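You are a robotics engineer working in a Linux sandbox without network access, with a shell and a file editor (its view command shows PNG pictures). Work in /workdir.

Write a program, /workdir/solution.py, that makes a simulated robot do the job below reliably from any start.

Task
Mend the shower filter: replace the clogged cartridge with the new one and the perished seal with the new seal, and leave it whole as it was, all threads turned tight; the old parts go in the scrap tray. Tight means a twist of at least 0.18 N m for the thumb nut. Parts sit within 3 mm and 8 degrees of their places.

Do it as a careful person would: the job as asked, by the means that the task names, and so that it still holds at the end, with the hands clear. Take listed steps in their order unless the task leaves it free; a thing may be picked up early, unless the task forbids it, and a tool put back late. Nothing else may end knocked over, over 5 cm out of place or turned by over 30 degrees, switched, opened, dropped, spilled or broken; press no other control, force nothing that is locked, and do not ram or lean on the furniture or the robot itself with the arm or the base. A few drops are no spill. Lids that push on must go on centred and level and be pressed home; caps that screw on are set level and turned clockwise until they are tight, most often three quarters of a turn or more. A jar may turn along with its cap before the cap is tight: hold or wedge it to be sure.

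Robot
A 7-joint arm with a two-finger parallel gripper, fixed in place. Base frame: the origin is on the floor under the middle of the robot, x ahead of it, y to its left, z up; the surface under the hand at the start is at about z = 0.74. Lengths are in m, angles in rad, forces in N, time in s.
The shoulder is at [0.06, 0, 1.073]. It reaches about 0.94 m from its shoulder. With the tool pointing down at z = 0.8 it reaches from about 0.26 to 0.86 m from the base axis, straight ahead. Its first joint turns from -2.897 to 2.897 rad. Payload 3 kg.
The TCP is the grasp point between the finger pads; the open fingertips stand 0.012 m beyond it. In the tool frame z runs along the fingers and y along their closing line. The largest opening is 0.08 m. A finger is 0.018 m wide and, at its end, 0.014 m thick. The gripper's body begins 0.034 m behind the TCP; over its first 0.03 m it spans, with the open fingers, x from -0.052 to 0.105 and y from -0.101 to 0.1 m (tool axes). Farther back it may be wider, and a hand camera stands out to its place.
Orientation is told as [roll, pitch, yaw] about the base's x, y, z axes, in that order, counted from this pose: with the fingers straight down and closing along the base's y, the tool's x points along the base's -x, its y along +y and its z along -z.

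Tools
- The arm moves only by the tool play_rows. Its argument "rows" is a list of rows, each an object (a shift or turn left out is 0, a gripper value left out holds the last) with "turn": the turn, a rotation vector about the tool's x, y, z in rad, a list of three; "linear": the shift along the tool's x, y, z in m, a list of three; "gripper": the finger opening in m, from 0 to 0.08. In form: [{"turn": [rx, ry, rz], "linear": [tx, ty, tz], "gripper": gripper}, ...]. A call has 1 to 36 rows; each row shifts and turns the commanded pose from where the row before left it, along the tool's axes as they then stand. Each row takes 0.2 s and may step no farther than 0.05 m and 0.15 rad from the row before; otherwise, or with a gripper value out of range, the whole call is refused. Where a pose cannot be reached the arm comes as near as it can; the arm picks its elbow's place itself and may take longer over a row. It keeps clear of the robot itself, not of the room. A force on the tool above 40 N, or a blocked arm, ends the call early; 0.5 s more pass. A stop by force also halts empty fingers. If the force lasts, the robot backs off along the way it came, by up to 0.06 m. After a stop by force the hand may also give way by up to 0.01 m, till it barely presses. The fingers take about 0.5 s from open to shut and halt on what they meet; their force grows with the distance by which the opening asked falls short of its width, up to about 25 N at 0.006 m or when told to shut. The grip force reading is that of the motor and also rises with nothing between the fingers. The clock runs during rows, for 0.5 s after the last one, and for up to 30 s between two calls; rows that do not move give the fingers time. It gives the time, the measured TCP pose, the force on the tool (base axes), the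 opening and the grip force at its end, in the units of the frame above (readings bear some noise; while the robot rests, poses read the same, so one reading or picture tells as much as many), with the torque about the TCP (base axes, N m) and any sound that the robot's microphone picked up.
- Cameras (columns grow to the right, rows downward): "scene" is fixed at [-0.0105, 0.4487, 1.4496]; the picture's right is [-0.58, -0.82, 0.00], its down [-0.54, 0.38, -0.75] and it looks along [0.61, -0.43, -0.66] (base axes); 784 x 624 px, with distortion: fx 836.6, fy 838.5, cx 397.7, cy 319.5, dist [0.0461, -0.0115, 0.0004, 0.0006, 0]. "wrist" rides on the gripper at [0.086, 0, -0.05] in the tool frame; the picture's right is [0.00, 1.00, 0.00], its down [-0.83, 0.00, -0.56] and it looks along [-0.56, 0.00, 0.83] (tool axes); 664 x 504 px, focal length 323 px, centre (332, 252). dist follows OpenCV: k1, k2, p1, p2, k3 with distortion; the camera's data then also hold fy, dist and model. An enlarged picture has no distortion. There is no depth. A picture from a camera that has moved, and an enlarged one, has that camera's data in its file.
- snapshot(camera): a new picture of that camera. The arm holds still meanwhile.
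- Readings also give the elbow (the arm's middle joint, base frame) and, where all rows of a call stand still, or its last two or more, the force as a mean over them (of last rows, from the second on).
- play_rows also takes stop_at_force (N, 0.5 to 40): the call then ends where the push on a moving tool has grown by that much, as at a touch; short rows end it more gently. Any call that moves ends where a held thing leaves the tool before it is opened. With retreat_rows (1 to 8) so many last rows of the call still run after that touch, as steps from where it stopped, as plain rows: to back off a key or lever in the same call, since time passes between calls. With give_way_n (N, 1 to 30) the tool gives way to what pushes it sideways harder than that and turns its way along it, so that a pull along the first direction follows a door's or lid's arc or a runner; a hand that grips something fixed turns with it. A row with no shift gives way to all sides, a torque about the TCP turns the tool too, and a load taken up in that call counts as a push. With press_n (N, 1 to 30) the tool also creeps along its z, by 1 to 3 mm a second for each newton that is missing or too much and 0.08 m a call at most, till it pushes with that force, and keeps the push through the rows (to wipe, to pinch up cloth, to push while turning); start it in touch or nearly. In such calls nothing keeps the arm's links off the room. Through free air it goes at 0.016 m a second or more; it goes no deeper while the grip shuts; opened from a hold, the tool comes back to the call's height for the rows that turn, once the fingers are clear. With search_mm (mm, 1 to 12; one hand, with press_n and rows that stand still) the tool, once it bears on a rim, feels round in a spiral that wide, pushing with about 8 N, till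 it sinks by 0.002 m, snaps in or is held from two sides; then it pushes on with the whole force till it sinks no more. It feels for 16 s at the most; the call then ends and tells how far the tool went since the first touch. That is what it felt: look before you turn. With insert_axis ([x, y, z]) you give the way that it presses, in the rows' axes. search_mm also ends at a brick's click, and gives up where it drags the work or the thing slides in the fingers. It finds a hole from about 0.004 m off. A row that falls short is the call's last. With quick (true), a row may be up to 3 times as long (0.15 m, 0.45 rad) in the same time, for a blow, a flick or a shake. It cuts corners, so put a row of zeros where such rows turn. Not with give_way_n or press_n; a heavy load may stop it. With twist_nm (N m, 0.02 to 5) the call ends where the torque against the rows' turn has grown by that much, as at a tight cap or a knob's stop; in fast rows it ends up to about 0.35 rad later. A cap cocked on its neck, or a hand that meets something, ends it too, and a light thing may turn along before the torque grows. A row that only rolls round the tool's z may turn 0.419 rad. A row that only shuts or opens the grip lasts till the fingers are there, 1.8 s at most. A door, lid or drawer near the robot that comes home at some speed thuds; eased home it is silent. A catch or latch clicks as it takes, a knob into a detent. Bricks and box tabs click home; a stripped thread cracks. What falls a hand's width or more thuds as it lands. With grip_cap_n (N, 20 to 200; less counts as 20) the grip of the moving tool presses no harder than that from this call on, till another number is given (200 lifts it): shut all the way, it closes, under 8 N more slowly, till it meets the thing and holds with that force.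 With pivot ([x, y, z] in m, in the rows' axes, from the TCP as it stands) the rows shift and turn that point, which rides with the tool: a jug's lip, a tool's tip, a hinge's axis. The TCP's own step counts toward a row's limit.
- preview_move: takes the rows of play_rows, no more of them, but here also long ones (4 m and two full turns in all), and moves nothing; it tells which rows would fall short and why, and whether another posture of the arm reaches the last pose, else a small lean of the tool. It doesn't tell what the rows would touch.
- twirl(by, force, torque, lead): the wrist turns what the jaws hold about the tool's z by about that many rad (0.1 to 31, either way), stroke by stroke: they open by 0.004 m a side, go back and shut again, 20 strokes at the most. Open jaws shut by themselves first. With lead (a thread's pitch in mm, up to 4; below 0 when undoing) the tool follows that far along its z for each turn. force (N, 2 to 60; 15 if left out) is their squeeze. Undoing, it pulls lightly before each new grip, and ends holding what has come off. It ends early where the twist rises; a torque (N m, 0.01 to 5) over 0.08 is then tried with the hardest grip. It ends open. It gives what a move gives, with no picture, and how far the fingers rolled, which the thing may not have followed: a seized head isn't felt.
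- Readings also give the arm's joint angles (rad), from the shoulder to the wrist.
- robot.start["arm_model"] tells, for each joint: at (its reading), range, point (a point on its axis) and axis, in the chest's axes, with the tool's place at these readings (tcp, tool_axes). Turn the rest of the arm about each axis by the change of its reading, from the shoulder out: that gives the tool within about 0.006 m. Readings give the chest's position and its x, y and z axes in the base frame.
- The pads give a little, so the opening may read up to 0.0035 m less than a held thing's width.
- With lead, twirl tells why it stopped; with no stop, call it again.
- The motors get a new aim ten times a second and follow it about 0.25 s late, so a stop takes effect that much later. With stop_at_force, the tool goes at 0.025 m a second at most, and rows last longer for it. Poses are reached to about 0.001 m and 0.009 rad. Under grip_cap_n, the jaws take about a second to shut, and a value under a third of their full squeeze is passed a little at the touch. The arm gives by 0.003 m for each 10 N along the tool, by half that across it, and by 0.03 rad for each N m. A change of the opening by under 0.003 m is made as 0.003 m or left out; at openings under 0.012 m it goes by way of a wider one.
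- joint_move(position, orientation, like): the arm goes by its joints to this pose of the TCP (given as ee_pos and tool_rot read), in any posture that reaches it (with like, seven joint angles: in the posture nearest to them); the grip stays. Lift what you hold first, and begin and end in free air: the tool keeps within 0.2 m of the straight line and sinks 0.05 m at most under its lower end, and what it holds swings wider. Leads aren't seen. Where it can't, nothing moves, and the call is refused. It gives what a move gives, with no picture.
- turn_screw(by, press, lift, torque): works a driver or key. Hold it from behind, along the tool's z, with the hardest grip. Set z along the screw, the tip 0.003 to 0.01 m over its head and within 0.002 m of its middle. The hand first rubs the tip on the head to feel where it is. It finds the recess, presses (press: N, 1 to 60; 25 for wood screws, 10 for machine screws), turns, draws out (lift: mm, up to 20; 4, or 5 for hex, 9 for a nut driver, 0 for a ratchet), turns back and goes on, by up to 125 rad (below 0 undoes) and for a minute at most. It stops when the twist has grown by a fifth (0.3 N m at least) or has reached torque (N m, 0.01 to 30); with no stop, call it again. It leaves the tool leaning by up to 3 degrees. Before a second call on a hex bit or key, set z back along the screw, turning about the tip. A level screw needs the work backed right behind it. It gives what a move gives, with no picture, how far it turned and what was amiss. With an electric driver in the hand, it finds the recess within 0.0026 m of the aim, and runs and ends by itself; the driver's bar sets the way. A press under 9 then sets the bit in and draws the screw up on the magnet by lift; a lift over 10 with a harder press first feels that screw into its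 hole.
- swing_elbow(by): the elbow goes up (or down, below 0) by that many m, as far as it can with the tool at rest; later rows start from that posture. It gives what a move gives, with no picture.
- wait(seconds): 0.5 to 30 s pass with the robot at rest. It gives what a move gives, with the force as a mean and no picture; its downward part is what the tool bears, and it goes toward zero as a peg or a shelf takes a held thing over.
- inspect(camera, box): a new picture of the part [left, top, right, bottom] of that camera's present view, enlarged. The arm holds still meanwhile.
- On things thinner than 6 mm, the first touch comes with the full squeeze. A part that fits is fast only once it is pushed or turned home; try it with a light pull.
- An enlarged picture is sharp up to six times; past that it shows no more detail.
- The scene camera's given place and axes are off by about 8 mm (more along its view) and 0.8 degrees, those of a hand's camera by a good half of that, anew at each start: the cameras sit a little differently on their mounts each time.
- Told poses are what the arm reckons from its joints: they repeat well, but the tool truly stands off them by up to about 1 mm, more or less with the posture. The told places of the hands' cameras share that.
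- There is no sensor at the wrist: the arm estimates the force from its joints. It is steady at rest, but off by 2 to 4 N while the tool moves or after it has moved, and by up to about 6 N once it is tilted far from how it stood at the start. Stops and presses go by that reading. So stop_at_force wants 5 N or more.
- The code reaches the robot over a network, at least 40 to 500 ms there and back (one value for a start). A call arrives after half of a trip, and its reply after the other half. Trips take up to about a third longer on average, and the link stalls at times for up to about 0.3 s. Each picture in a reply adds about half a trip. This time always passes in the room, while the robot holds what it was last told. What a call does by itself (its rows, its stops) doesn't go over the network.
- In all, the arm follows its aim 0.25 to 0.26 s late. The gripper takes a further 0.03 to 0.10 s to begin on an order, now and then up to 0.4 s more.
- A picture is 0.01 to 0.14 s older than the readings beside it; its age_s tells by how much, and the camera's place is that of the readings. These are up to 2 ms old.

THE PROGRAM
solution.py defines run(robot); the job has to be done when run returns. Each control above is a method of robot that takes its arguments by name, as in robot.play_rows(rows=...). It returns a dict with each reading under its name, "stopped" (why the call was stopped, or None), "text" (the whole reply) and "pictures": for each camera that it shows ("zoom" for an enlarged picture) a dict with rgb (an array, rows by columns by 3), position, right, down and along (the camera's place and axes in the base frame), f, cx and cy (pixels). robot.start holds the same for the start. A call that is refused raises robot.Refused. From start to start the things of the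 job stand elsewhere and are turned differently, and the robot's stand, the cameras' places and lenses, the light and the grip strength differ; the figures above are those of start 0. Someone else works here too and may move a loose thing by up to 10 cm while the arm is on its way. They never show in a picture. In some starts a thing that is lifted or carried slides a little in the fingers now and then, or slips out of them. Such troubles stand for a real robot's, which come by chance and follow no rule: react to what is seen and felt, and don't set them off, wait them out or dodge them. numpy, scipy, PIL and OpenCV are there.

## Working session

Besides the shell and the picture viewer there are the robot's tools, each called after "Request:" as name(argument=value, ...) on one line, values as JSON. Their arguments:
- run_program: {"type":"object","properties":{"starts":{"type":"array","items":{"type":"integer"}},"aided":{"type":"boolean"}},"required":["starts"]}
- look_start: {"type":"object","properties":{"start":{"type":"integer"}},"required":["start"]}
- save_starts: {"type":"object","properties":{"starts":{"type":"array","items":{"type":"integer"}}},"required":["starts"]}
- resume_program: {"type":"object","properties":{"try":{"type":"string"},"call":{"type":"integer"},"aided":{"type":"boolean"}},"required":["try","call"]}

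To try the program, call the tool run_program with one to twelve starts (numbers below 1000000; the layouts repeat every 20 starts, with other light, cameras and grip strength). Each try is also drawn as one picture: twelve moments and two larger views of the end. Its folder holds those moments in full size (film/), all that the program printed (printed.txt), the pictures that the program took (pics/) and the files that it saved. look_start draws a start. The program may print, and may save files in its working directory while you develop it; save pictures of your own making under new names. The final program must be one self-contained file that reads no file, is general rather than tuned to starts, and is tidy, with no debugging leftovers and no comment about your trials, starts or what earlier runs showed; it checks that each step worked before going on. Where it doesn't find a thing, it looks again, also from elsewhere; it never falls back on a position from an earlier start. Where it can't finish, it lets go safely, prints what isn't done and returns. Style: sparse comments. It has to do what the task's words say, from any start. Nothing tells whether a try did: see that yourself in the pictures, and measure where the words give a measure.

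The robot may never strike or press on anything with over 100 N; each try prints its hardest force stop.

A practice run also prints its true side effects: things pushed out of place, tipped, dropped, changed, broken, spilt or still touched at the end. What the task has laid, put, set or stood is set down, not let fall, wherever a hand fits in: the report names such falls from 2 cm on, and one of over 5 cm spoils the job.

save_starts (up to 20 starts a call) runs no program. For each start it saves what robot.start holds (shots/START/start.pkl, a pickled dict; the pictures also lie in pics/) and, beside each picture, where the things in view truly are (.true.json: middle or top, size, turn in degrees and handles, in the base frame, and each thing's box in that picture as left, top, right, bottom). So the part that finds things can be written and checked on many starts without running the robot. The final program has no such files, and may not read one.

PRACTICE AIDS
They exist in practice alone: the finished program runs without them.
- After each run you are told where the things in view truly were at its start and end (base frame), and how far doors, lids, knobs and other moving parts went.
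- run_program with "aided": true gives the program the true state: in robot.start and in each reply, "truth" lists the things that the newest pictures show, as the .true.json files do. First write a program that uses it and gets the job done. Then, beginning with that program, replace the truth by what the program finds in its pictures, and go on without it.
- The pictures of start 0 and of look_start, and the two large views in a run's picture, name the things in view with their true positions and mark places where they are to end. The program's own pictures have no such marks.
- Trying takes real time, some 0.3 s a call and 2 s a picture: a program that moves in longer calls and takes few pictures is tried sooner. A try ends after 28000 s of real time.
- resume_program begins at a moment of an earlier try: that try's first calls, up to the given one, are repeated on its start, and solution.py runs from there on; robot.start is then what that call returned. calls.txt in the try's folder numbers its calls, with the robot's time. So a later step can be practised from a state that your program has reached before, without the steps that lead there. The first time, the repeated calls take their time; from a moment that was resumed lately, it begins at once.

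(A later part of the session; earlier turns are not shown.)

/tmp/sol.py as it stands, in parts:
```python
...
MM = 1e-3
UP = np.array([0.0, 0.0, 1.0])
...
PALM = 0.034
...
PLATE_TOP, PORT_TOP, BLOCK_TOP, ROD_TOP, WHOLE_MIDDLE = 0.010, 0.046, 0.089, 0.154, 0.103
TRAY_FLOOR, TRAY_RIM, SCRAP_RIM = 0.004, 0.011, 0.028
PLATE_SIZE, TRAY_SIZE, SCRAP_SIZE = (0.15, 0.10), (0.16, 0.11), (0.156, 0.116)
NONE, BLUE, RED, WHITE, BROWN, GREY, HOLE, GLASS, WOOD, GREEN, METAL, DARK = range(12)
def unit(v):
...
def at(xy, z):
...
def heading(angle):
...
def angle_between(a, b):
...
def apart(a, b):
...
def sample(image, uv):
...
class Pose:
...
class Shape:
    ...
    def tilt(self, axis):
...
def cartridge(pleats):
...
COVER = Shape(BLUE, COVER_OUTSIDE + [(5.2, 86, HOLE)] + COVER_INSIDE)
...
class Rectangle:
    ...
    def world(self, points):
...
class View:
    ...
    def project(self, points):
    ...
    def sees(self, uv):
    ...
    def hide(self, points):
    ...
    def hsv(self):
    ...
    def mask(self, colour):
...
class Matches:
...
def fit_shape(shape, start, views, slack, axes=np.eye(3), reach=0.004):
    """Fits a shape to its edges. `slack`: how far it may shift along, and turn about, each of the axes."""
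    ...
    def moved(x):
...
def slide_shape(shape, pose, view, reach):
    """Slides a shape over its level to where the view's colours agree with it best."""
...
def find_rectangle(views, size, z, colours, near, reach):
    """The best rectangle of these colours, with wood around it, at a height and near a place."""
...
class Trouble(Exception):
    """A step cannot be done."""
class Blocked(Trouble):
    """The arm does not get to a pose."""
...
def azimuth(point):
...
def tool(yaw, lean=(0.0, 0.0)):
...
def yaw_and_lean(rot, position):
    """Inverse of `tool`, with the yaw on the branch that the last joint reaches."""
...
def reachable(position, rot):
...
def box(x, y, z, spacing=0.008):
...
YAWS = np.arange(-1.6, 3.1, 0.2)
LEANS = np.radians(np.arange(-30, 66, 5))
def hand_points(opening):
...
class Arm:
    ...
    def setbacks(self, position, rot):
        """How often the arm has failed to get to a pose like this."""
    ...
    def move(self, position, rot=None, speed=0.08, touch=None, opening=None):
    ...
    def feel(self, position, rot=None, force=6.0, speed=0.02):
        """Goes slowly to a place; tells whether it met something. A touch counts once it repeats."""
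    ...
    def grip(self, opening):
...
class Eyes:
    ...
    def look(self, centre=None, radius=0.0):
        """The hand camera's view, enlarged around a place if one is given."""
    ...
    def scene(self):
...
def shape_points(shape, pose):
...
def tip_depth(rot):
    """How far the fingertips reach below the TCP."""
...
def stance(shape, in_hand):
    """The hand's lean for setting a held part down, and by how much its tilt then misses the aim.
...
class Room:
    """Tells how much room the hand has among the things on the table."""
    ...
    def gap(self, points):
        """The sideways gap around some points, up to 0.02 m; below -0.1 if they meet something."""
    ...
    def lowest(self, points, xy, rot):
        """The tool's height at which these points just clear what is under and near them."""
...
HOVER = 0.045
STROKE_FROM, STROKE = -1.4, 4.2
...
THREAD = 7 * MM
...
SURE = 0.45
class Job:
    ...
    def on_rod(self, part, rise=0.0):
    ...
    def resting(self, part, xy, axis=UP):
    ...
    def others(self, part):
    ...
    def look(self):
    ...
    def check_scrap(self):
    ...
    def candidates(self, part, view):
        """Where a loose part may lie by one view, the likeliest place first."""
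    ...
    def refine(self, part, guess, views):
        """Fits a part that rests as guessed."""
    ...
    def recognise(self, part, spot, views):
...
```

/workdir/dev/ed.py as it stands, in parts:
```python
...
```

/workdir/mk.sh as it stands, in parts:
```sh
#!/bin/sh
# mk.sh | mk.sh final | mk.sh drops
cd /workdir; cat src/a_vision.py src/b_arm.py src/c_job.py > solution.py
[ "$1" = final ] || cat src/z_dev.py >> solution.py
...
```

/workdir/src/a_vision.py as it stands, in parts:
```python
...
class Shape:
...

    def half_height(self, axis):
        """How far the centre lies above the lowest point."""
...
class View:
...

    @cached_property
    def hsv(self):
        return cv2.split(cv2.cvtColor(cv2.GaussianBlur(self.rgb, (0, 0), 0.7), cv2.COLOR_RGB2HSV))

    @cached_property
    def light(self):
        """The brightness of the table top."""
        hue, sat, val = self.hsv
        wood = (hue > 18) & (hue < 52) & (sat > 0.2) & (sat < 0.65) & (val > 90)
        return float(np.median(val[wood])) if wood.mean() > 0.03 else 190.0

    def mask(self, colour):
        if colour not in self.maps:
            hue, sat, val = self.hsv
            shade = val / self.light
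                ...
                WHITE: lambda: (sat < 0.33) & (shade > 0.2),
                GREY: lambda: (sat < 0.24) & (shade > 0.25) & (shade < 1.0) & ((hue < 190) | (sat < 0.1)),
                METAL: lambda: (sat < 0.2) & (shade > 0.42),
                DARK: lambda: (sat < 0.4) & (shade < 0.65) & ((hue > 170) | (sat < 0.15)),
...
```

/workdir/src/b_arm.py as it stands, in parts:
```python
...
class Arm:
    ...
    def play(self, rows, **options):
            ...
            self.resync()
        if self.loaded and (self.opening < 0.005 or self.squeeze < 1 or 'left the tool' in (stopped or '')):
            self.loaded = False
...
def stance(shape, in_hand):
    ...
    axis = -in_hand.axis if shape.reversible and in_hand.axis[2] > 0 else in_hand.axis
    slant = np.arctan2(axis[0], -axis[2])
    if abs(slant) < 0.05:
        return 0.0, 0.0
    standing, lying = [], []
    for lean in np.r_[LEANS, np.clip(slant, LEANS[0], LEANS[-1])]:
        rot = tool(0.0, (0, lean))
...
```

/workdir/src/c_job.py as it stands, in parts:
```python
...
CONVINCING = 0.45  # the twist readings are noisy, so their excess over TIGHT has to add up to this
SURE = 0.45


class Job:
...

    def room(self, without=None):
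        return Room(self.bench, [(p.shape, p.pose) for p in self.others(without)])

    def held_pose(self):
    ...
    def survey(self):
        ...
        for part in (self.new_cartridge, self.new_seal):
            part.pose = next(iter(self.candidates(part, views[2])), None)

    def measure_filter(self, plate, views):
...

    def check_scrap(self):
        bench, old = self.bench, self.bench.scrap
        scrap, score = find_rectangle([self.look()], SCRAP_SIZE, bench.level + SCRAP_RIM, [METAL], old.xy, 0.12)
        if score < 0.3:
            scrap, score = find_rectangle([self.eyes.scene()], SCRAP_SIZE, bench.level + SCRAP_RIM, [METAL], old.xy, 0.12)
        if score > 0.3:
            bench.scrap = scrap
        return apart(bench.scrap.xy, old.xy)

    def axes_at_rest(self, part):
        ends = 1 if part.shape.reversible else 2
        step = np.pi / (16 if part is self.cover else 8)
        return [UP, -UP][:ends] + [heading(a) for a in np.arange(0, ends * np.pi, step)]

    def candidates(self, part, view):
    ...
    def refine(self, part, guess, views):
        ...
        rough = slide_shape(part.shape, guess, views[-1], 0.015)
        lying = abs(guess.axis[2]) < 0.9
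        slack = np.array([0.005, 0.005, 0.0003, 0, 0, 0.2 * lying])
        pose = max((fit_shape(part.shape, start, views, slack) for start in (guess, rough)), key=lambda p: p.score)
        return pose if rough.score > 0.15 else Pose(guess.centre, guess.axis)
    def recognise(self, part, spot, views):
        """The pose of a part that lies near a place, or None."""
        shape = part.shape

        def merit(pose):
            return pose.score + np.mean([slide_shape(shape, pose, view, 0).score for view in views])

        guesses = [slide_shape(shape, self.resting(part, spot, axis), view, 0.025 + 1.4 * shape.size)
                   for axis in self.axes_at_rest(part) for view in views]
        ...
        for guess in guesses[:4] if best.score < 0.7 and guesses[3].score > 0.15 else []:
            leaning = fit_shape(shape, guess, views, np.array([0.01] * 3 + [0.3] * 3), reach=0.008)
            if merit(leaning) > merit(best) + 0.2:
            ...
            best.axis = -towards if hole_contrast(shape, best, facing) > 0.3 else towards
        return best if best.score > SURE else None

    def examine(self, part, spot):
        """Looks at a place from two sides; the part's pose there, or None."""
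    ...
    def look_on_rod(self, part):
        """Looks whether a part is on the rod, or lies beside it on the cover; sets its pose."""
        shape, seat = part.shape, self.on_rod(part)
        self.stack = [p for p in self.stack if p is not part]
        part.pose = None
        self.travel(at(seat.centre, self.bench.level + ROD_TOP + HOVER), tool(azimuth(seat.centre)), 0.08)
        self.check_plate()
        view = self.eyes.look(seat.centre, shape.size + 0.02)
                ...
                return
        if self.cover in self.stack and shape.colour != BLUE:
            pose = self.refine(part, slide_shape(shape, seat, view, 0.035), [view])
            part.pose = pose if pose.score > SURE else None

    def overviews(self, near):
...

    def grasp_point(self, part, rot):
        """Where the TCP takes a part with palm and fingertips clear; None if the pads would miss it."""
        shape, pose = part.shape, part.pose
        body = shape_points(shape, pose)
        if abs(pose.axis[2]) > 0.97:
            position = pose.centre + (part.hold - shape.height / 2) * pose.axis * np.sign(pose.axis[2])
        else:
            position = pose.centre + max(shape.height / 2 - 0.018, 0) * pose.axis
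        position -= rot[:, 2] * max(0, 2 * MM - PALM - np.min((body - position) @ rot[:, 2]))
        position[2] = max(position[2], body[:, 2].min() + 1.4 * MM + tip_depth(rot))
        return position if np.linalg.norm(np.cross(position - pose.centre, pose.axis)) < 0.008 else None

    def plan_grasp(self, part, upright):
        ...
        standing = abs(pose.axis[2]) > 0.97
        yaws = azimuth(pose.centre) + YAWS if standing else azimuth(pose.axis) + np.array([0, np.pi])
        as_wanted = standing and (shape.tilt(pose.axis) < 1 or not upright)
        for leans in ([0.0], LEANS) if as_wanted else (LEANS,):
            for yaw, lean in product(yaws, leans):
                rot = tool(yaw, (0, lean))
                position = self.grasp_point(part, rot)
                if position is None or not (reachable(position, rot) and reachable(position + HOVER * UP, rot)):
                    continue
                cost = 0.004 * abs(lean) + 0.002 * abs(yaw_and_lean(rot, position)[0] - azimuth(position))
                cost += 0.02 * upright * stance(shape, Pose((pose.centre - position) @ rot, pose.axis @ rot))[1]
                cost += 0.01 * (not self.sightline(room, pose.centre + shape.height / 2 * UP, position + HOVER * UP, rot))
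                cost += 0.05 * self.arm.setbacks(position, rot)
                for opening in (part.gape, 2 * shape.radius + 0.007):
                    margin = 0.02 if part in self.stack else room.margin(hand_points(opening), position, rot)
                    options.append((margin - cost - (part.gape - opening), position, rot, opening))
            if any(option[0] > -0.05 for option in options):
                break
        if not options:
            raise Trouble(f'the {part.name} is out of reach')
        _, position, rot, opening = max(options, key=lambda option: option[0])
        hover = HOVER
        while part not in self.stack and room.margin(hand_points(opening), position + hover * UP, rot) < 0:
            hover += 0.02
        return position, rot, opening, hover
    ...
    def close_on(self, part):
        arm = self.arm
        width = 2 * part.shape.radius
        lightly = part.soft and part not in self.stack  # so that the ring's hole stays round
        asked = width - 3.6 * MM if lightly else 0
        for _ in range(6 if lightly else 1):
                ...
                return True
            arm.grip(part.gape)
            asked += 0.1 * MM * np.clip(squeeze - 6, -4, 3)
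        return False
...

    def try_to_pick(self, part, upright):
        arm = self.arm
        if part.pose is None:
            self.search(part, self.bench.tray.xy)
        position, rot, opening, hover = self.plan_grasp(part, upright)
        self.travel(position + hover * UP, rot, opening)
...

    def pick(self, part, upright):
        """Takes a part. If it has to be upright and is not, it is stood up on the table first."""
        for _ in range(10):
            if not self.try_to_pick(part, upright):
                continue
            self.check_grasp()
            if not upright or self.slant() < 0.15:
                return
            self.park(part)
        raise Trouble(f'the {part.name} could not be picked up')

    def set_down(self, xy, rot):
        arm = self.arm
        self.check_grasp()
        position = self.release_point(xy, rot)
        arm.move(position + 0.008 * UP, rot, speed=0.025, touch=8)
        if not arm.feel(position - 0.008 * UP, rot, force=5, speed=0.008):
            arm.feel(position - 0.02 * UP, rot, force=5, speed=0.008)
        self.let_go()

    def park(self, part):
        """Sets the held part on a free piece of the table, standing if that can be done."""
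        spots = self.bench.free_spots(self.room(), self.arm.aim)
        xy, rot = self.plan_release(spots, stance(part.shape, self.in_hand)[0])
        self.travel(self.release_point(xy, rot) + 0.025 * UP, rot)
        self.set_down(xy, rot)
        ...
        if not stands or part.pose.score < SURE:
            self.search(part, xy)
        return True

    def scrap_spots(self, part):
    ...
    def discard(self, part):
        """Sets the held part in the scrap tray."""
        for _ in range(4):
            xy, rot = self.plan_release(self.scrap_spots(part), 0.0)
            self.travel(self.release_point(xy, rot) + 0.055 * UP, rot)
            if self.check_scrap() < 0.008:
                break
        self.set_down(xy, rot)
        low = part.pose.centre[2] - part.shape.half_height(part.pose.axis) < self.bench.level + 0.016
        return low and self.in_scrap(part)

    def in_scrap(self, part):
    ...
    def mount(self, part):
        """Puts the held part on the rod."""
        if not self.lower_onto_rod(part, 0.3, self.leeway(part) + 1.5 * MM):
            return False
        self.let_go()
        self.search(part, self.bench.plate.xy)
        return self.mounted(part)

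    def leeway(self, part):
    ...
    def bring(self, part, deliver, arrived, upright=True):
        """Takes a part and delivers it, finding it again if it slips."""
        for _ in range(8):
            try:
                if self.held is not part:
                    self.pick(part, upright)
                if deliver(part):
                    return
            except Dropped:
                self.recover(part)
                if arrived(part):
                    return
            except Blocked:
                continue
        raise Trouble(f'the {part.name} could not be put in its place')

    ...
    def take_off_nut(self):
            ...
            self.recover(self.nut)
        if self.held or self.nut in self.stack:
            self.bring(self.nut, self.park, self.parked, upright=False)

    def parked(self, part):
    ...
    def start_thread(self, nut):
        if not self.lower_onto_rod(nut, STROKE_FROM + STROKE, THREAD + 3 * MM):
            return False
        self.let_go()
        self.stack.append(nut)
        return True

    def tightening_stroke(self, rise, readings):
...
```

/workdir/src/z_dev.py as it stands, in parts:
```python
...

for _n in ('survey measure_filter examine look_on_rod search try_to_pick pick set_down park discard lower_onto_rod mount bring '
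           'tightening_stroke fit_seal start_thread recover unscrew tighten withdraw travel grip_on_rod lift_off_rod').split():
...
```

View /workdir/dev/m.png

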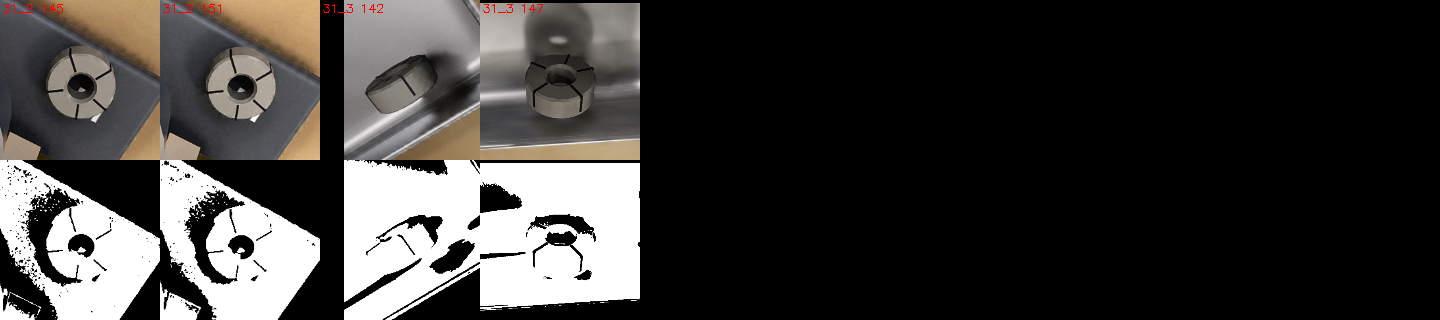

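```bash
cd /workdir/dev; cat > col.py <<'EOF'
from rl import *
for d in sorted(glob.glob('/workdir/runs/029_*')+glob.glob('/workdir/runs/030_*')+glob.glob('/workdir/runs/031_start[23]')):
    r=Run(d.split('/')[-1]); cks=sorted(int(f.split('_')[-1][:-4]) for f in glob.glob(r.d+'/ck_*'))
    j=r.job(cks[3]); b=j.bench
    def col(v,pts):
        uv=v.project(pts); ok=v.sees(uv)
        if ok.sum()<5: return np.full(3,np.nan)
        return np.median(sample(v.rgb,uv[ok][None])[0],0)
    a=np.linspace(0,6.28,24); ring=np.column_stack([np.cos(a),np.sin(a),0*a])
    n=min(n for n in r.fs if n>cks[2]); v=r.view(n)
    hue,sat,val=v.hsv; wood=np.median(v.rgb[v.mask(WOOD)>0],0)
    seal=col(v,at(b.plate.xy,.74+.140)+ring*.0095)
    pl=col(v,np.array([at(p,.75) for p in b.plate.world(box((-.07,.07),(-.045,.045),(0,0),0.01)[:,:2]) if apart(p,b.plate.xy)>.06]))
    n2=[n for n in r.fs if cks[4]<n<cks[5]] if len(cks)>5 else []
    met=s2=np.full(3,np.nan)
    if len(n2)>2:
        v2=r.view(n2[-2]); met=col(v2,np.array([at(p,.744) for p in b.scrap.world(box((-.06,.06),(-.04,.04),(0,0),0.01)[:,:2])]))
        s2=col(v2,j.old_seal.pose.centre+.0045*UP+ring*.009)
    f=lambda c:f'{(c[0]-c[2])/(c[0]+c[2]):+.3f}/{(c[1]*2-c[0]-c[2])/(c.sum()/1.5):+.3f}/{c.max()/v.light:.2f}'
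    print(d[-7:],'wood',f(wood),'seal',f(seal),f(s2),'plate',f(pl),'metal',f(met))
EOF
python3 col.py
```

```text
_start1 wood +0.216/+0.025/1.00 seal +0.007/-0.015/0.62 +0.009/-0.017/0.70 plate -0.096/-0.057/0.47 metal -0.094/-0.049/0.98
start10 wood +0.264/+0.028/1.00 seal +0.024/-0.001/0.65 +0.029/+0.005/0.78 plate -0.081/-0.009/0.44 metal -0.005/-0.023/0.65
start11 wood +0.208/+0.068/1.00 seal +0.056/+0.017/0.70 +0.044/+0.017/0.92 plate -0.030/-0.007/0.47 metal +0.025/+0.006/0.97
_start5 wood +0.293/-0.003/1.00 seal +0.131/-0.036/0.67 +0.150/-0.022/0.84 plate +0.072/-0.036/0.49 metal +0.048/-0.032/0.58
_start6 wood +0.265/+0.052/1.00 seal +0.060/+0.019/0.66 +0.042/+0.021/0.66 plate -0.052/-0.023/0.46 metal +0.034/+0.007/0.66
_start7 wood +0.228/+0.056/1.00 seal +0.021/+0.008/0.59 +0.026/+0.018/0.75 plate -0.108/-0.032/0.46 metal +0.007/+0.002/0.71
_start8 wood +0.233/+0.066/1.00 seal +0.041/+0.016/0.62 +0.051/+0.024/0.67 plate -0.046/+0.006/0.44 metal +0.014/+0.011/1.13
_start9 wood +0.278/+0.056/1.00 seal +0.093/+0.027/0.63 +0.055/+0.030/0.51 plate -0.011/+0.011/0.40 metal +0.030/-0.005/0.74
_start0 wood +0.197/+0.040/1.00 seal +0.013/-0.015/0.63 +0.005/-0.003/0.70 plate -0.112/-0.064/0.53 metal -0.017/-0.027/0.69
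start12 wood +0.215/+0.053/1.00 seal +0.054/+0.004/0.67 +0.031/+0.003/0.68 plate -0.041/+0.000/0.47 metal +0.011/-0.018/0.68
start13 wood +0.286/+0.043/1.00 seal +0.088/+0.019/0.63 +0.075/+0.014/0.78 plate -0.005/-0.003/0.41 metal +0.044/-0.006/0.75
start14 wood +0.195/+0.067/1.00 seal +0.054/-0.013/0.81 +0.052/-0.026/0.68 plate -0.021/-0.036/0.51 metal +0.043/-0.016/0.76
start15 wood +0.200/+0.045/1.00 seal -0.003/+0.002/0.67 +0.530/-0.262/0.27 plate -0.131/-0.043/0.50 metal -0.413/-0.190/0.98
start16 wood +0.281/+0.027/1.00 seal +0.075/+0.004/0.65 +0.063/-0.004/0.71 plate -0.020/-0.019/0.43 metal +0.047/-0.010/0.74
start17 wood +0.237/+0.052/1.00 seal +0.029/+0.012/0.69 +0.023/+0.011/0.80 plate -0.097/-0.040/0.50 metal -0.005/-0.005/0.74
start18 wood +0.261/+0.060/1.00 seal +0.056/+0.025/0.59 +0.046/+0.029/0.74 plate -0.113/-0.035/0.44 metal +0.018/+0.019/0.69
start19 wood +0.249/+0.054/1.00 seal +0.057/+0.007/0.75 +0.621/-0.216/0.28 plate -0.048/-0.011/0.46 metal -0.021/-0.022/0.96
_start2 wood +0.261/+0.044/1.00 seal +0.069/+0.006/0.62 +nan/+nan/nan plate -0.036/-0.029/0.45 metal +0.053/+0.006/0.75
_start3 wood +0.262/+0.040/1.00 seal +0.055/+0.009/0.67 +nan/+nan/nan plate -0.037/+0.003/0.44 metal +nan/+nan/nan
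```

```bash
cd /workdir/dev; cp -r ../src src_031; python3 - <<'EOF'
from ed import edit
edit('a_vision',
'''    @cached_property
    def light(self):
        """The brightness of the table top."""
        hue, sat, val = self.hsv
        wood = (hue > 18) & (hue < 52) & (sat > 0.2) & (sat < 0.65) & (val > 90)
        return float(np.median(val[wood])) if wood.mean() > 0.03 else 190.0
''','''    @cached_property
    def warmth(self):
        red, _, blue = cv2.split(cv2.GaussianBlur(self.rgb, (0, 0), 1))
        return (red - blue) / (red + blue + 1)

    def of_table(self, image, usual):
        hue, sat, val = self.hsv
        wood = (hue > 18) & (hue < 52) & (sat > 0.2) & (sat < 0.65) & (val > 90)
        return float(np.median(image[wood])) if wood.mean() > 0.03 else usual

    @cached_property
    def light(self):
        return self.of_table(self.hsv[2], 190.0)
''',
'''                GREY: lambda: (sat < 0.24) & (shade > 0.25) & (shade < 1.0) & ((hue < 190) | (sat < 0.1)),
''','''                GREY: lambda: (sat < 0.26) & (shade < 1.0) & (self.warmth + 0.3 * shade > self.of_table(self.warmth, 0.24) - 0.1),
''',
'''    def half_height(self, axis):''','''    def width(self, axis, closing):
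        """What fingers span that close along or across the axis."""
        return self.height if abs(axis @ closing) > 0.7 else 2 * self.radius

    def half_height(self, axis):''')
edit('b_arm',
'''    slant = np.arctan2(axis[0], -axis[2])
    if abs(slant) < 0.05:
        return 0.0, 0.0
    standing, lying = [], []
''','''    if shape.tilt(-axis) < 0.05:
        return 0.0, 0.0
    slant, standing, lying = np.arctan2(axis[0], -axis[2]), [], []
''',
"self.opening < 0.005 or","self.opening < 0.004 or")
edit('c_job',
'''    def room(self, without=None):
        return Room(self.bench, [(p.shape, p.pose) for p in self.others(without)])
''','''    def askew(self):
        """The poses in which the cover can hang on the rod by its rim."""
        middle = at(self.bench.plate.xy, self.bench.level + 0.145)
        return [Pose(middle + 0.023 * side, unit(2 * side + 3 * UP)) for side in map(heading, np.arange(16) * np.pi / 8)]

    def room(self, without=None):
        things = [(p.shape, p.pose) for p in self.others(without)]
        if self.cover.pose is None and without is not self.cover:
            things += [(COVER, pose) for pose in self.askew()]
        return Room(self.bench, things)
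''',
'''            part.pose = next(iter(self.candidates(part, views[2])), None)
''','''            part.pose = next((self.resting(part, guess.centre) for guess in self.candidates(part, views[2])), None)
''',
'''    def check_scrap(self):
        bench, old = self.bench, self.bench.scrap
        scrap, score = find_rectangle([self.look()], SCRAP_SIZE, bench.level + SCRAP_RIM, [METAL], old.xy, 0.12)
        if score < 0.3:
            scrap, score = find_rectangle([self.eyes.scene()], SCRAP_SIZE, bench.level + SCRAP_RIM, [METAL], old.xy, 0.12)
        if score > 0.3:
            bench.scrap = scrap
        return apart(bench.scrap.xy, old.xy)
''','''    def check_scrap(self):
        """Tells how far the scrap tray has moved. A close view shows only a part of it, so a move is measured from higher up."""
        bench, old, views = self.bench, self.bench.scrap, [self.look()]

        def find(reach):
            return find_rectangle(views, SCRAP_SIZE, bench.level + SCRAP_RIM, [METAL], old.xy, reach)

        if find(0.003)[1] < max(find(0.12)[1] - 0.06, 0.25):
            self.arm.move(self.arm.aim + 0.12 * UP)
            views.append(self.look())
            scrap, score = find(0.14)
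            bench.scrap = scrap if score > 0.3 else old
        return apart(bench.scrap.xy, old.xy)
''',
'''        lying = abs(guess.axis[2]) < 0.9
        slack = np.array([0.005, 0.005, 0.0003, 0, 0, 0.2 * lying])
''','''        slack = np.array([0.005, 0.005, 0.0003, 0, 0, 0.2 * (abs(guess.axis[2]) < 0.9)])
        if 0.15 < abs(guess.axis[2]) < 0.99:
            slack = LOOSE / 2
''',
'''        shape = part.shape

        def merit(pose):
            return pose.score + np.mean([slide_shape(shape, pose, view, 0).score for view in views])

''','''        shape, room = part.shape, self.room(part)

        def merit(pose):
            free = room.gap(pose.centre[None] + 0.01 * UP) >= 0
            return free * (pose.score + np.mean([slide_shape(shape, pose, view, 0).score for view in views]))

''',
"np.array([0.01] * 3 + [0.3] * 3), reach=0.008)","LOOSE, reach=0.008)",
"        return best if best.score > SURE else None\n\n    def examine","        return best if best.score > SURE and merit(best) > 2 * SURE else None\n\n    def examine",
'''        """Looks whether a part is on the rod, or lies beside it on the cover; sets its pose."""
        shape, seat = part.shape, self.on_rod(part)
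        self.stack = [p for p in self.stack if p is not part]
        part.pose = None
        self.travel(at(seat.centre, self.bench.level + ROD_TOP + HOVER), tool(azimuth(seat.centre)), 0.08)
''','''        """Looks whether a part is on the rod, hangs on it, or lies beside it on the cover; sets its pose."""
        shape, seat = part.shape, self.on_rod(part)
        self.stack = [p for p in self.stack if p is not part]
        part.pose, rot = None, tool(azimuth(seat.centre))
        height = max(self.bench.level + ROD_TOP + HOVER, self.room().lowest(hand_points(0.08), seat.centre, rot) + 0.02)
        self.travel(at(seat.centre, height), rot, 0.08)
''',
'''        if self.cover in self.stack and shape.colour != BLUE:
            pose = self.refine(part, slide_shape(shape, seat, view, 0.035), [view])
            part.pose = pose if pose.score > SURE else None
''','''        if part is self.cover:
            pose = max((fit_shape(shape, guess, [view], LOOSE, reach=0.008) for guess in self.askew()), key=lambda p: p.score)
            part.pose = pose if pose.score > SURE else None
        elif self.cover in self.stack and shape.colour != BLUE:
            pose = self.refine(part, slide_shape(shape, seat, view, 0.035), [view])
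            part.pose = pose if pose.score > SURE and apart(pose.centre, seat.centre) < COVER.radius else None
''',
"SURE = 0.45\n","SURE = 0.45\nLOOSE = np.array([0.01] * 3 + [0.3] * 3)\n",
'''    def grasp_point(self, part, rot):
        """Where the TCP takes a part with palm and fingertips clear; None if the pads would miss it."""
        shape, pose = part.shape, part.pose
        body = shape_points(shape, pose)
        if abs(pose.axis[2]) > 0.97:
            position = pose.centre + (part.hold - shape.height / 2) * pose.axis * np.sign(pose.axis[2])
        else:
            position = pose.centre + max(shape.height / 2 - 0.018, 0) * pose.axis
        position -= rot[:, 2] * max(0, 2 * MM - PALM - np.min((body - position) @ rot[:, 2]))
        position[2] = max(position[2], body[:, 2].min() + 1.4 * MM + tip_depth(rot))
        return position if np.linalg.norm(np.cross(position - pose.centre, pose.axis)) < 0.008 else None
''','''    def grasp_points(self, part, rot):
        """Where the TCP can take a part with palm and fingertips clear, the best place first."""
        shape, pose = part.shape, part.pose
        body = shape_points(shape, pose)
        if abs(pose.axis[2]) > 0.97:
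            position = pose.centre + (part.hold - shape.height / 2) * pose.axis * np.sign(pose.axis[2])
        else:
            position = pose.centre + max(shape.height / 2 - 0.018, 0) * pose.axis
        position -= rot[:, 2] * max(0, 2 * MM - PALM - np.min((body - position) @ rot[:, 2]))
        position[2] = max(position[2], body[:, 2].min() + 1.4 * MM + tip_depth(rot))
        places = [position + lift * UP for lift in ((0, 0.007, 0.014) if abs(pose.axis[2]) < 0.3 else (0,))]
        limit = shape.radius + 4 * MM if abs(pose.axis @ rot[:, 1]) > 0.7 else 9 * MM
        return [p for p in places if np.linalg.norm(np.cross(p - pose.centre, pose.axis)) < limit]
''',
'''        yaws = azimuth(pose.centre) + YAWS if standing else azimuth(pose.axis) + np.array([0, np.pi])
        as_wanted = standing and (shape.tilt(pose.axis) < 1 or not upright)
        for leans in ([0.0], LEANS) if as_wanted else (LEANS,):
            for yaw, lean in product(yaws, leans):
                rot = tool(yaw, (0, lean))
                position = self.grasp_point(part, rot)
                if position is None or not (reachable(position, rot) and reachable(position + HOVER * UP, rot)):
                    continue
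                cost = 0.004 * abs(lean) + 0.002 * abs(yaw_and_lean(rot, position)[0] - azimuth(position))
                cost += 0.02 * upright * stance(shape, Pose((pose.centre - position) @ rot, pose.axis @ rot))[1]
                cost += 0.01 * (not self.sightline(room, pose.centre + shape.height / 2 * UP, position + HOVER * UP, rot))
                cost += 0.05 * self.arm.setbacks(position, rot)
                for opening in (part.gape, 2 * shape.radius + 0.007):
                    margin = 0.02 if part in self.stack else room.margin(hand_points(opening), position, rot)
                    options.append((margin - cost - (part.gape - opening), position, rot, opening))
            if any(option[0] > -0.05 for option in options):
                break
''','''        yaws = azimuth(pose.centre) + YAWS if standing else azimuth(pose.axis) + np.array([0, np.pi])
        choices = [(yaws, LEANS)]
        if standing and (shape.tilt(pose.axis) < 1 or not upright):
            choices.insert(0, (yaws, [0.0]))
        if abs(pose.axis[2]) < 0.3 and part is not self.cover:
            choices.append((yaws + np.pi / 2, LEANS))  # by its ends, to get it out of a tight place
        for choice in choices:
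            for yaw, lean in product(*choice):
                rot = tool(yaw, (0, lean))
                for rank, position in enumerate(self.grasp_points(part, rot)):
                    if not (reachable(position, rot) and reachable(position + HOVER * UP, rot)):
                        continue
                    cost = 0.004 * (abs(lean) + rank) + 0.002 * abs(yaw_and_lean(rot, position)[0] - azimuth(position))
                    cost += 0.02 * upright * stance(shape, Pose((pose.centre - position) @ rot, pose.axis @ rot))[1]
                    cost += 0.01 * (not self.sightline(room, pose.centre + shape.height / 2 * UP, position + HOVER * UP, rot))
                    cost += 0.05 * self.arm.setbacks(position, rot)
                    for play in (0.014, 0.007):
                        opening = shape.width(pose.axis, rot[:, 1]) + play
                        margin = 0.02 if part in self.stack else room.margin(hand_points(opening), position, rot)
                        options.append((margin - cost + play - 0.014, position, rot, opening))
            if any(option[0] > -0.07 for option in options):
                break
''',
'''        width = 2 * part.shape.radius
        lightly = part.soft and part not in self.stack  # so that the ring's hole stays round
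''','''        opened, width = arm.opening, part.shape.width(part.pose.axis, arm.rot[:, 1])
        lightly = part.soft and part not in self.stack and width > part.shape.height  # keeps the ring's hole round
''',
"            arm.grip(part.gape)\n            asked +=","            arm.grip(min(opened, 0.08))\n            asked +=",
'''    def try_to_pick(self, part, upright):
        arm = self.arm
        if part.pose is None:
            self.search(part, self.bench.tray.xy)
''','''    def try_to_pick(self, part, upright):
        arm = self.arm
''',
'''    def pick(self, part, upright):
        """Takes a part. If it has to be upright and is not, it is stood up on the table first."""
        for _ in range(10):
            if not self.try_to_pick(part, upright):
                continue
            self.check_grasp()
            if not upright or self.slant() < 0.15:
                return
            self.park(part)
        raise Trouble(f'the {part.name} could not be picked up')

    def set_down(self, xy, rot):
        arm = self.arm
        self.check_grasp()
        position = self.release_point(xy, rot)
        arm.move(position + 0.008 * UP, rot, speed=0.025, touch=8)
        if not arm.feel(position - 0.008 * UP, rot, force=5, speed=0.008):
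            arm.feel(position - 0.02 * UP, rot, force=5, speed=0.008)
        self.let_go()
''','''    def set_down(self, xy, rot):
        """Lowers the held part until it touches, and lets go unless it has met something on the way."""
        arm = self.arm
        self.check_grasp()
        position = self.release_point(xy, rot)
        arm.move(position + 0.008 * UP, rot, speed=0.025, touch=8)
        if not arm.feel(position - 0.008 * UP, rot, force=5, speed=0.008):
            arm.feel(position - 0.02 * UP, rot, force=5, speed=0.008)
        if arm.position[2] > position[2] + 0.007 + 0.004 * arm.setbacks(position, rot):
            arm.missed.append((position, rot))
            arm.move(arm.aim + 0.02 * UP, speed=0.03)
            raise Blocked(f'something is in the way of the {self.held.name}')
        self.let_go()
''',
'''            self.search(part, xy)
        return True
''','''            self.search(part, xy)
''',
'''        for _ in range(4):
            xy, rot = self.plan_release(self.scrap_spots(part), 0.0)
            self.travel(self.release_point(xy, rot) + 0.055 * UP, rot)
            if self.check_scrap() < 0.008:
                break
        self.set_down(xy, rot)
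        low = part.pose.centre[2] - part.shape.half_height(part.pose.axis) < self.bench.level + 0.016
        return low and self.in_scrap(part)
''','''        xy, rot = self.plan_release(self.scrap_spots(part), 0.0)
        self.travel(self.release_point(xy, rot) + 0.055 * UP, rot)
        if self.check_scrap() < 0.008:
            self.set_down(xy, rot)
''',
'''        if not self.lower_onto_rod(part, 0.3, self.leeway(part) + 1.5 * MM):
            return False
        self.let_go()
        self.search(part, self.bench.plate.xy)
        return self.mounted(part)
''','''        if self.lower_onto_rod(part, 0.3, self.leeway(part) + 1.5 * MM):
            self.let_go()
            self.search(part, self.bench.plate.xy)
''',
'''        """Takes a part and delivers it, finding it again if it slips."""
        for _ in range(8):
            try:
                if self.held is not part:
                    self.pick(part, upright)
                if deliver(part):
                    return
            except Dropped:
                self.recover(part)
                if arrived(part):
                    return
            except Blocked:
                continue
''','''        """Takes a part and delivers it, standing it up first if need be, and finding it again if it slips."""
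        for _ in range(30):
            try:
                if self.held is part and upright and self.slant() > 0.15:
                    self.park(part)
                elif self.held is part:
                    deliver(part)
                elif part.pose is None:
                    self.search(part, self.bench.tray.xy)
                elif arrived(part):
                    return
                elif self.try_to_pick(part, upright):
                    self.check_grasp()
            except Dropped:
                self.recover(part)
            except Blocked:
                continue
''',
'''        if self.held or self.nut in self.stack:
            self.bring(self.nut, self.park, self.parked, upright=False)
''','''        self.bring(self.nut, self.park, self.parked, upright=False)
''',
'''        if not self.lower_onto_rod(nut, STROKE_FROM + STROKE, THREAD + 3 * MM):
            return False
        self.let_go()
        self.stack.append(nut)
        return True
''','''        if self.lower_onto_rod(nut, STROKE_FROM + STROKE, THREAD + 3 * MM):
            self.let_go()
            self.stack.append(nut)
''')
edit('z_dev',"try_to_pick pick set_down","try_to_pick set_down")
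EOF
cat > tsc.py <<'EOF'
from rl import *
rng=np.random.default_rng(0); A=[];B=[]
for d in sorted(glob.glob('/workdir/runs/03[01]_*')):
    r=Run(d.split('/')[-1]); cks=sorted(int(f.split('_')[-1][:-4]) for f in glob.glob(r.d+'/ck_*')); j=r.job(cks[1]); b=j.bench
    ns=[int(m[1]) for l in open(d+'/log.txt') for m in [re.search(r'check_scrap.*@(\d+)',l)] if m][:3]
    for n in ns:
        if n not in r.fs: continue
        v=r.view(n); p,rot,o=r.arm[n]; v.hide(shape_points(cartridge(0) if o>.03 else seal(0),Pose(p-(.0175 if o>.03 else .009)*UP,UP)))
        f=lambda xy,reach: find_rectangle([v],SCRAP_SIZE,b.level+SCRAP_RIM,[METAL],xy,reach)[1]
        w=f(b.scrap.xy,.12); A.append((round(f(b.scrap.xy,.003),2),round(w-f(b.scrap.xy,.003),2)))
        B.append(round(w-f(b.scrap.xy+.03*heading(rng.uniform(0,6.3))[:2],.003),2))
print(sorted(a for a,_ in A)[:8],sorted(b for _,b in A)[-10:]); print(sorted(B))
EOF
python3 tsc.py; cat > tsk.py <<'EOF'
from rl import *
for run,ns,ck in (('031_start5',(181,182),None),('031_start7',(138,139),None)):
    r=Run(run); cks=sorted(int(f.split('_')[-1][:-4]) for f in glob.glob(r.d+'/ck_*')); j=r.job(cks[-1])
    for n in ns:
        v=r.view(n); t=time.time(); ps=sorted((fit_shape(COVER,g,[v],LOOSE,reach=.008) for g in j.askew()),key=lambda p:-p.score)
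        print(run,n,[(p.centre.round(3),p.axis.round(2),round(p.score,2)) for p in ps[:2]],round(time.time()-t,1))
    j.stack=[p for p in j.stack if p is not j.cover]; j.cover.pose=ps[0]
    for up in (False,True):
        p,rot,o,h=j.plan_grasp(j.cover,up); print(p,yaw_and_lean(rot,p),o,h,'slant',np.degrees(angle_between(-rot[:,2],ps[0].axis)))
r=Run('031_start4'); cks=sorted(int(f.split('_')[-1][:-4]) for f in glob.glob(r.d+'/ck_*')); j=r.job(cks[-1])
j.new_seal.pose=Pose(np.array([.616,.031,.752]),unit(np.array([.56,.83,0]))); t=time.time()
p,rot,o,h=j.plan_grasp(j.new_seal,True); print(p,yaw_and_lean(rot,p),o,h,time.time()-t,j.room(j.new_seal).margin(hand_points(o),p,rot))
r=Run('031_start2'); cks=sorted(int(f.split('_')[-1][:-4]) for f in glob.glob(r.d+'/ck_*')); j=r.job(cks[2]); j.stack.remove(j.old_seal); j.old_seal.pose=None
for n in (119,139): print(n,[(g.centre.round(3),round(g.score,2)) for g in j.candidates(j.old_seal,r.view(n))[:4]])
for ns,s in (((121,123),(.804,.106)),((141,143),(.781,.319)),((145,147),(.778,.199))):
    p=j.recognise(j.old_seal,np.r_[s,.75],[r.view(n) for n in ns]); print(ns,p)
EOF
python3 tsk.py
```

```text
[0.4, 0.4, 0.4, 0.41, 0.42, 0.42, 0.43, 0.44] [0.01, 0.02, 0.02, 0.03, 0.03, 0.03, 0.04, 0.04, 0.05, 0.06]
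[0.04, 0.09, 0.1, 0.11, 0.12, 0.12, 0.13, 0.13, 0.13, 0.13, 0.13, 0.14, 0.14, 0.15, 0.15, 0.16, 0.16, 0.17, 0.18, 0.18, 0.18, 0.19, 0.19, 0.19, 0.19, 0.22, 0.22, 0.22, 0.23, 0.23, 0.24, 0.25, 0.26, 0.26, 0.27, 0.27, 0.3, 0.32, 0.33]
031_start5 181 [(array([0.628, 0.05 , 0.885]), array([-0.49, -0.26,  0.83]), np.float64(0.96)), (array([0.628, 0.05 , 0.885]), array([-0.49, -0.26,  0.83]), np.float64(0.96))] 0.5
031_start5 182 [(array([0.628, 0.05 , 0.886]), array([-0.49, -0.25,  0.83]), np.float64(1.0)), (array([0.628, 0.05 , 0.886]), array([-0.49, -0.25,  0.83]), np.float64(1.0))] 0.5
[0.6156 0.0433 0.9064] (np.float64(0.47605502550485346), array([0., 0.])) 0.07200000000000001 0.045 slant 33.61678170868372
[0.6156 0.0433 0.9064] (np.float64(0.47605502550485346), array([0., 0.])) 0.07200000000000001 0.045 slant 33.61678170868372
031_start7 138 [(array([0.545, 0.139, 0.885]), array([-0.12, -0.54,  0.83]), np.float64(0.98)), (array([0.545, 0.139, 0.885]), array([-0.12, -0.54,  0.83]), np.float64(0.98))] 0.5
031_start7 139 [(array([0.545, 0.139, 0.886]), array([-0.13, -0.54,  0.83]), np.float64(0.99)), (array([0.546, 0.14 , 0.884]), array([-0.11, -0.54,  0.83]), np.float64(0.92))] 0.5
[0.5419 0.1257 0.9069] (np.float64(1.3405687346492572), array([0., 0.])) 0.07200000000000001 0.045 slant 33.535754898668536
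[0.5419 0.1257 0.9069] (np.float64(1.3405687346492572), array([0., 0.])) 0.07200000000000001 0.045 slant 33.535754898668536
[0.616  0.031  0.7674] (np.float64(2.5480499405184514), array([0., 0.])) 0.023 0.045 0.5484127998352051 0.0125
119 [(array([0.777, 0.197, 0.754]), 0.91), (array([0.757, 0.388, 0.748]), 0.28), (array([0.828, 0.179, 0.754]), 0.27), (array([0.686, 0.38 , 0.748]), 0.27)]
139 [(array([0.778, 0.199, 0.754]), 0.82), (array([0.753, 0.431, 0.748]), 0.4), (array([0.758, 0.344, 0.748]), 0.33), (array([0.738, 0.384, 0.756]), 0.4)]
(121, 123) None
(141, 143) None
(145, 147) Pose(centre=array([0.776 , 0.1975, 0.7561]), axis=array([0., 0., 1.]), score=np.float64(0.8410596026490066))
```

```bash
cd /workdir/dev; python3 - <<'EOF'
from ed import edit
edit('c_job',"find(0.12)[1] - 0.06, 0.25)","find(0.12)[1] - 0.05, 0.25)")
EOF
cat > tos.py <<'EOF'
from rl import *
out=[]
for d in sorted(glob.glob('/workdir/runs/029_*')+glob.glob('/workdir/runs/030_*')):
    r=Run(d.split('/')[-1]); cks=sorted(int(f.split('_')[-1][:-4]) for f in glob.glob(r.d+'/ck_*'))
    for l in open(d+'/log.txt'):
        m=re.search(r'check_grasp.*in_hand P\((\[.*?\]) ax(\[.*?\]) s([0-9.]+).*@(\d+)',l)
        if m and cks[2]<int(m[4])<cks[3] and int(m[4]) in r.fs:
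            n=int(m[4]); p,rot,o=r.arm[n]; known=Pose(p+rot@np.array([0,0,.009]),UP)
            f=fit_shape(seal(GREY),known,[r.view(n)],np.array([0,.0005,.003,.01,0,0]),rot)
            out.append(f'{float(m[3]):.2f}>{f.score:.2f}:{((f.centre-p)@rot)[2]*1e3:.1f}')
print(' '.join(out))
EOF
python3 tos.py; python3 chk.py | cut -c1-130
```

```text
0.76>0.76:9.0 0.83>0.60:9.4 0.95>0.93:8.0 0.74>0.84:9.1 0.91>0.88:8.7 0.45>0.51:9.5 0.70>0.78:9.4 0.70>0.30:9.2 0.90>0.86:9.1 0.47>0.64:8.8 0.65>0.78:9.8 0.72>0.95:9.2 0.78>0.67:8.3 0.50>0.61:9.3 0.88>0.88:8.6 0.79>0.88:8.8 0.67>0.65:8.2 0.58>0.64:8.3 0.72>0.75:8.0 0.43>0.60:8.7 0.89>0.89:8.6 0.73>0.73:8.8 0.59>0.57:8.1 0.66>0.61:10.5 0.83>0.87:8.6 0.51>0.55:8.6 0.72>0.70:7.4 0.67>0.76:8.2 0.89>0.89:8.3 0.74>0.82:9.4 0.83>0.74:8.0 0.69>0.73:8.5 0.95>0.97:8.6 0.61>0.63:8.7
/028_start2 views 7 filter err 8 | 1 err 1 z1 s0.86 next 0.00 | 1 err 0 z1 s0.67 next 0.00
/028_start3 views 7 filter err 7 | 1 err 2 z1 s0.84 next 0.00 | 1 err 0 z1 s0.63 next 0.00
/028_start4 views 7 filter err 11 | 1 err 1 z1 s0.90 next 0.00 | 1 err 0 z1 s0.73 next 0.00
/029_start1 views 7 filter err 9 | 2 err 1 z1 s0.89 next 0.19 | 1 err 0 z1 s0.69 next 0.00
029_start10 views 7 filter err 4 | 1 err 2 z1 s0.85 next 0.00 | 1 err 0 z1 s0.73 next 0.00
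029_start11 views 7 filter err 5 | 2 err 0 z1 s0.83 next 0.23 | 1 err 0 z1 s0.70 next 0.00
/029_start5 views 21 filter err 8 | 2 err 1 z1 s0.78 next 0.16 | 1 err 1 z1 s0.75 next 0.00
/029_start6 views 7 filter err 5 | 2 err 0 z1 s0.84 next 0.17 | 1 err 0 z1 s0.57 next 0.00
/029_start7 views 7 filter err 4 | 1 err 2 z1 s0.85 next 0.00 | 1 err 0 z1 s0.68 next 0.00
/029_start8 views 7 filter err 1 | 1 err 0 z1 s0.85 next 0.00 | 1 err 0 z1 s0.61 next 0.00
/029_start9 views 14 filter err 3 | 1 err 582 z1 s0.84 next 0.00 | 1 err 6 z0 s0.81 next 0.00
/030_start0 views 7 filter err 2 | 2 err 0 z1 s0.83 next 0.30 | 1 err 0 z0 s0.85 next 0.00
030_start12 views 7 filter err 3 | 1 err 1 z1 s0.88 next 0.00 | 1 err 0 z1 s0.67 next 0.00
030_start13 views 7 filter err 3 | 2 err 0 z1 s0.83 next 0.16 | 1 err 0 z0 s0.81 next 0.00
030_start14 views 7 filter err 8 | 1 err 2 z1 s0.86 next 0.00 | 1 err 0 z1 s0.71 next 0.00
030_start15 views 7 filter err 2 | 2 err 1 z1 s0.82 next 0.20 | 1 err 0 z1 s0.68 next 0.00
030_start16 views 7 filter err 9 | 2 err 1 z1 s0.83 next 0.19 | 1 err 0 z1 s0.73 next 0.00
030_start17 views 7 filter err 8 | 2 err 1 z1 s0.82 next 0.19 | 1 err 0 z1 s0.63 next 0.00
030_start18 views 14 filter err 3 | 1 err 2 z1 s0.76 next 0.00 | 1 err 0 z1 s0.70 next 0.00
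030_start19 views 7 filter err 4 | 2 err 1 z1 s0.86 next 0.22 | 1 err 0 z1 s0.62 next 0.00
```

```bash
cd /workdir; cat > dev/drop_plan.py <<'EOF'
# step: (fraction of the carry, tilt). 1 nut off, 2 old seal, 3 cover off, 4 old cart, 5 new cart, 6 cover on, 7 new seal, 8 nut on
_DROPS = {2: {2: (0.3, 0), 5: (0.75, 0)}, 3: {4: (0.2, 0), 7: (0.8, 0)}, 4: {4: (0.6, 0), 7: (0.95, 0)}, 5: {1: (0.3, 0), 6: (0.9, 0)},
          7: {2: (0.6, 0), 3: (0.15, 0)}, 8: {3: (0.35, 0), 8: (0.75, 0)}, 9: {2: (0.9, 0), 6: (0.75, 0)}, 10: {1: (0.2, 0), 5: (0.97, 0), 7: (0.3, 0.8)}}
EOF
./mk.sh drops
```

```text
(no output)
```

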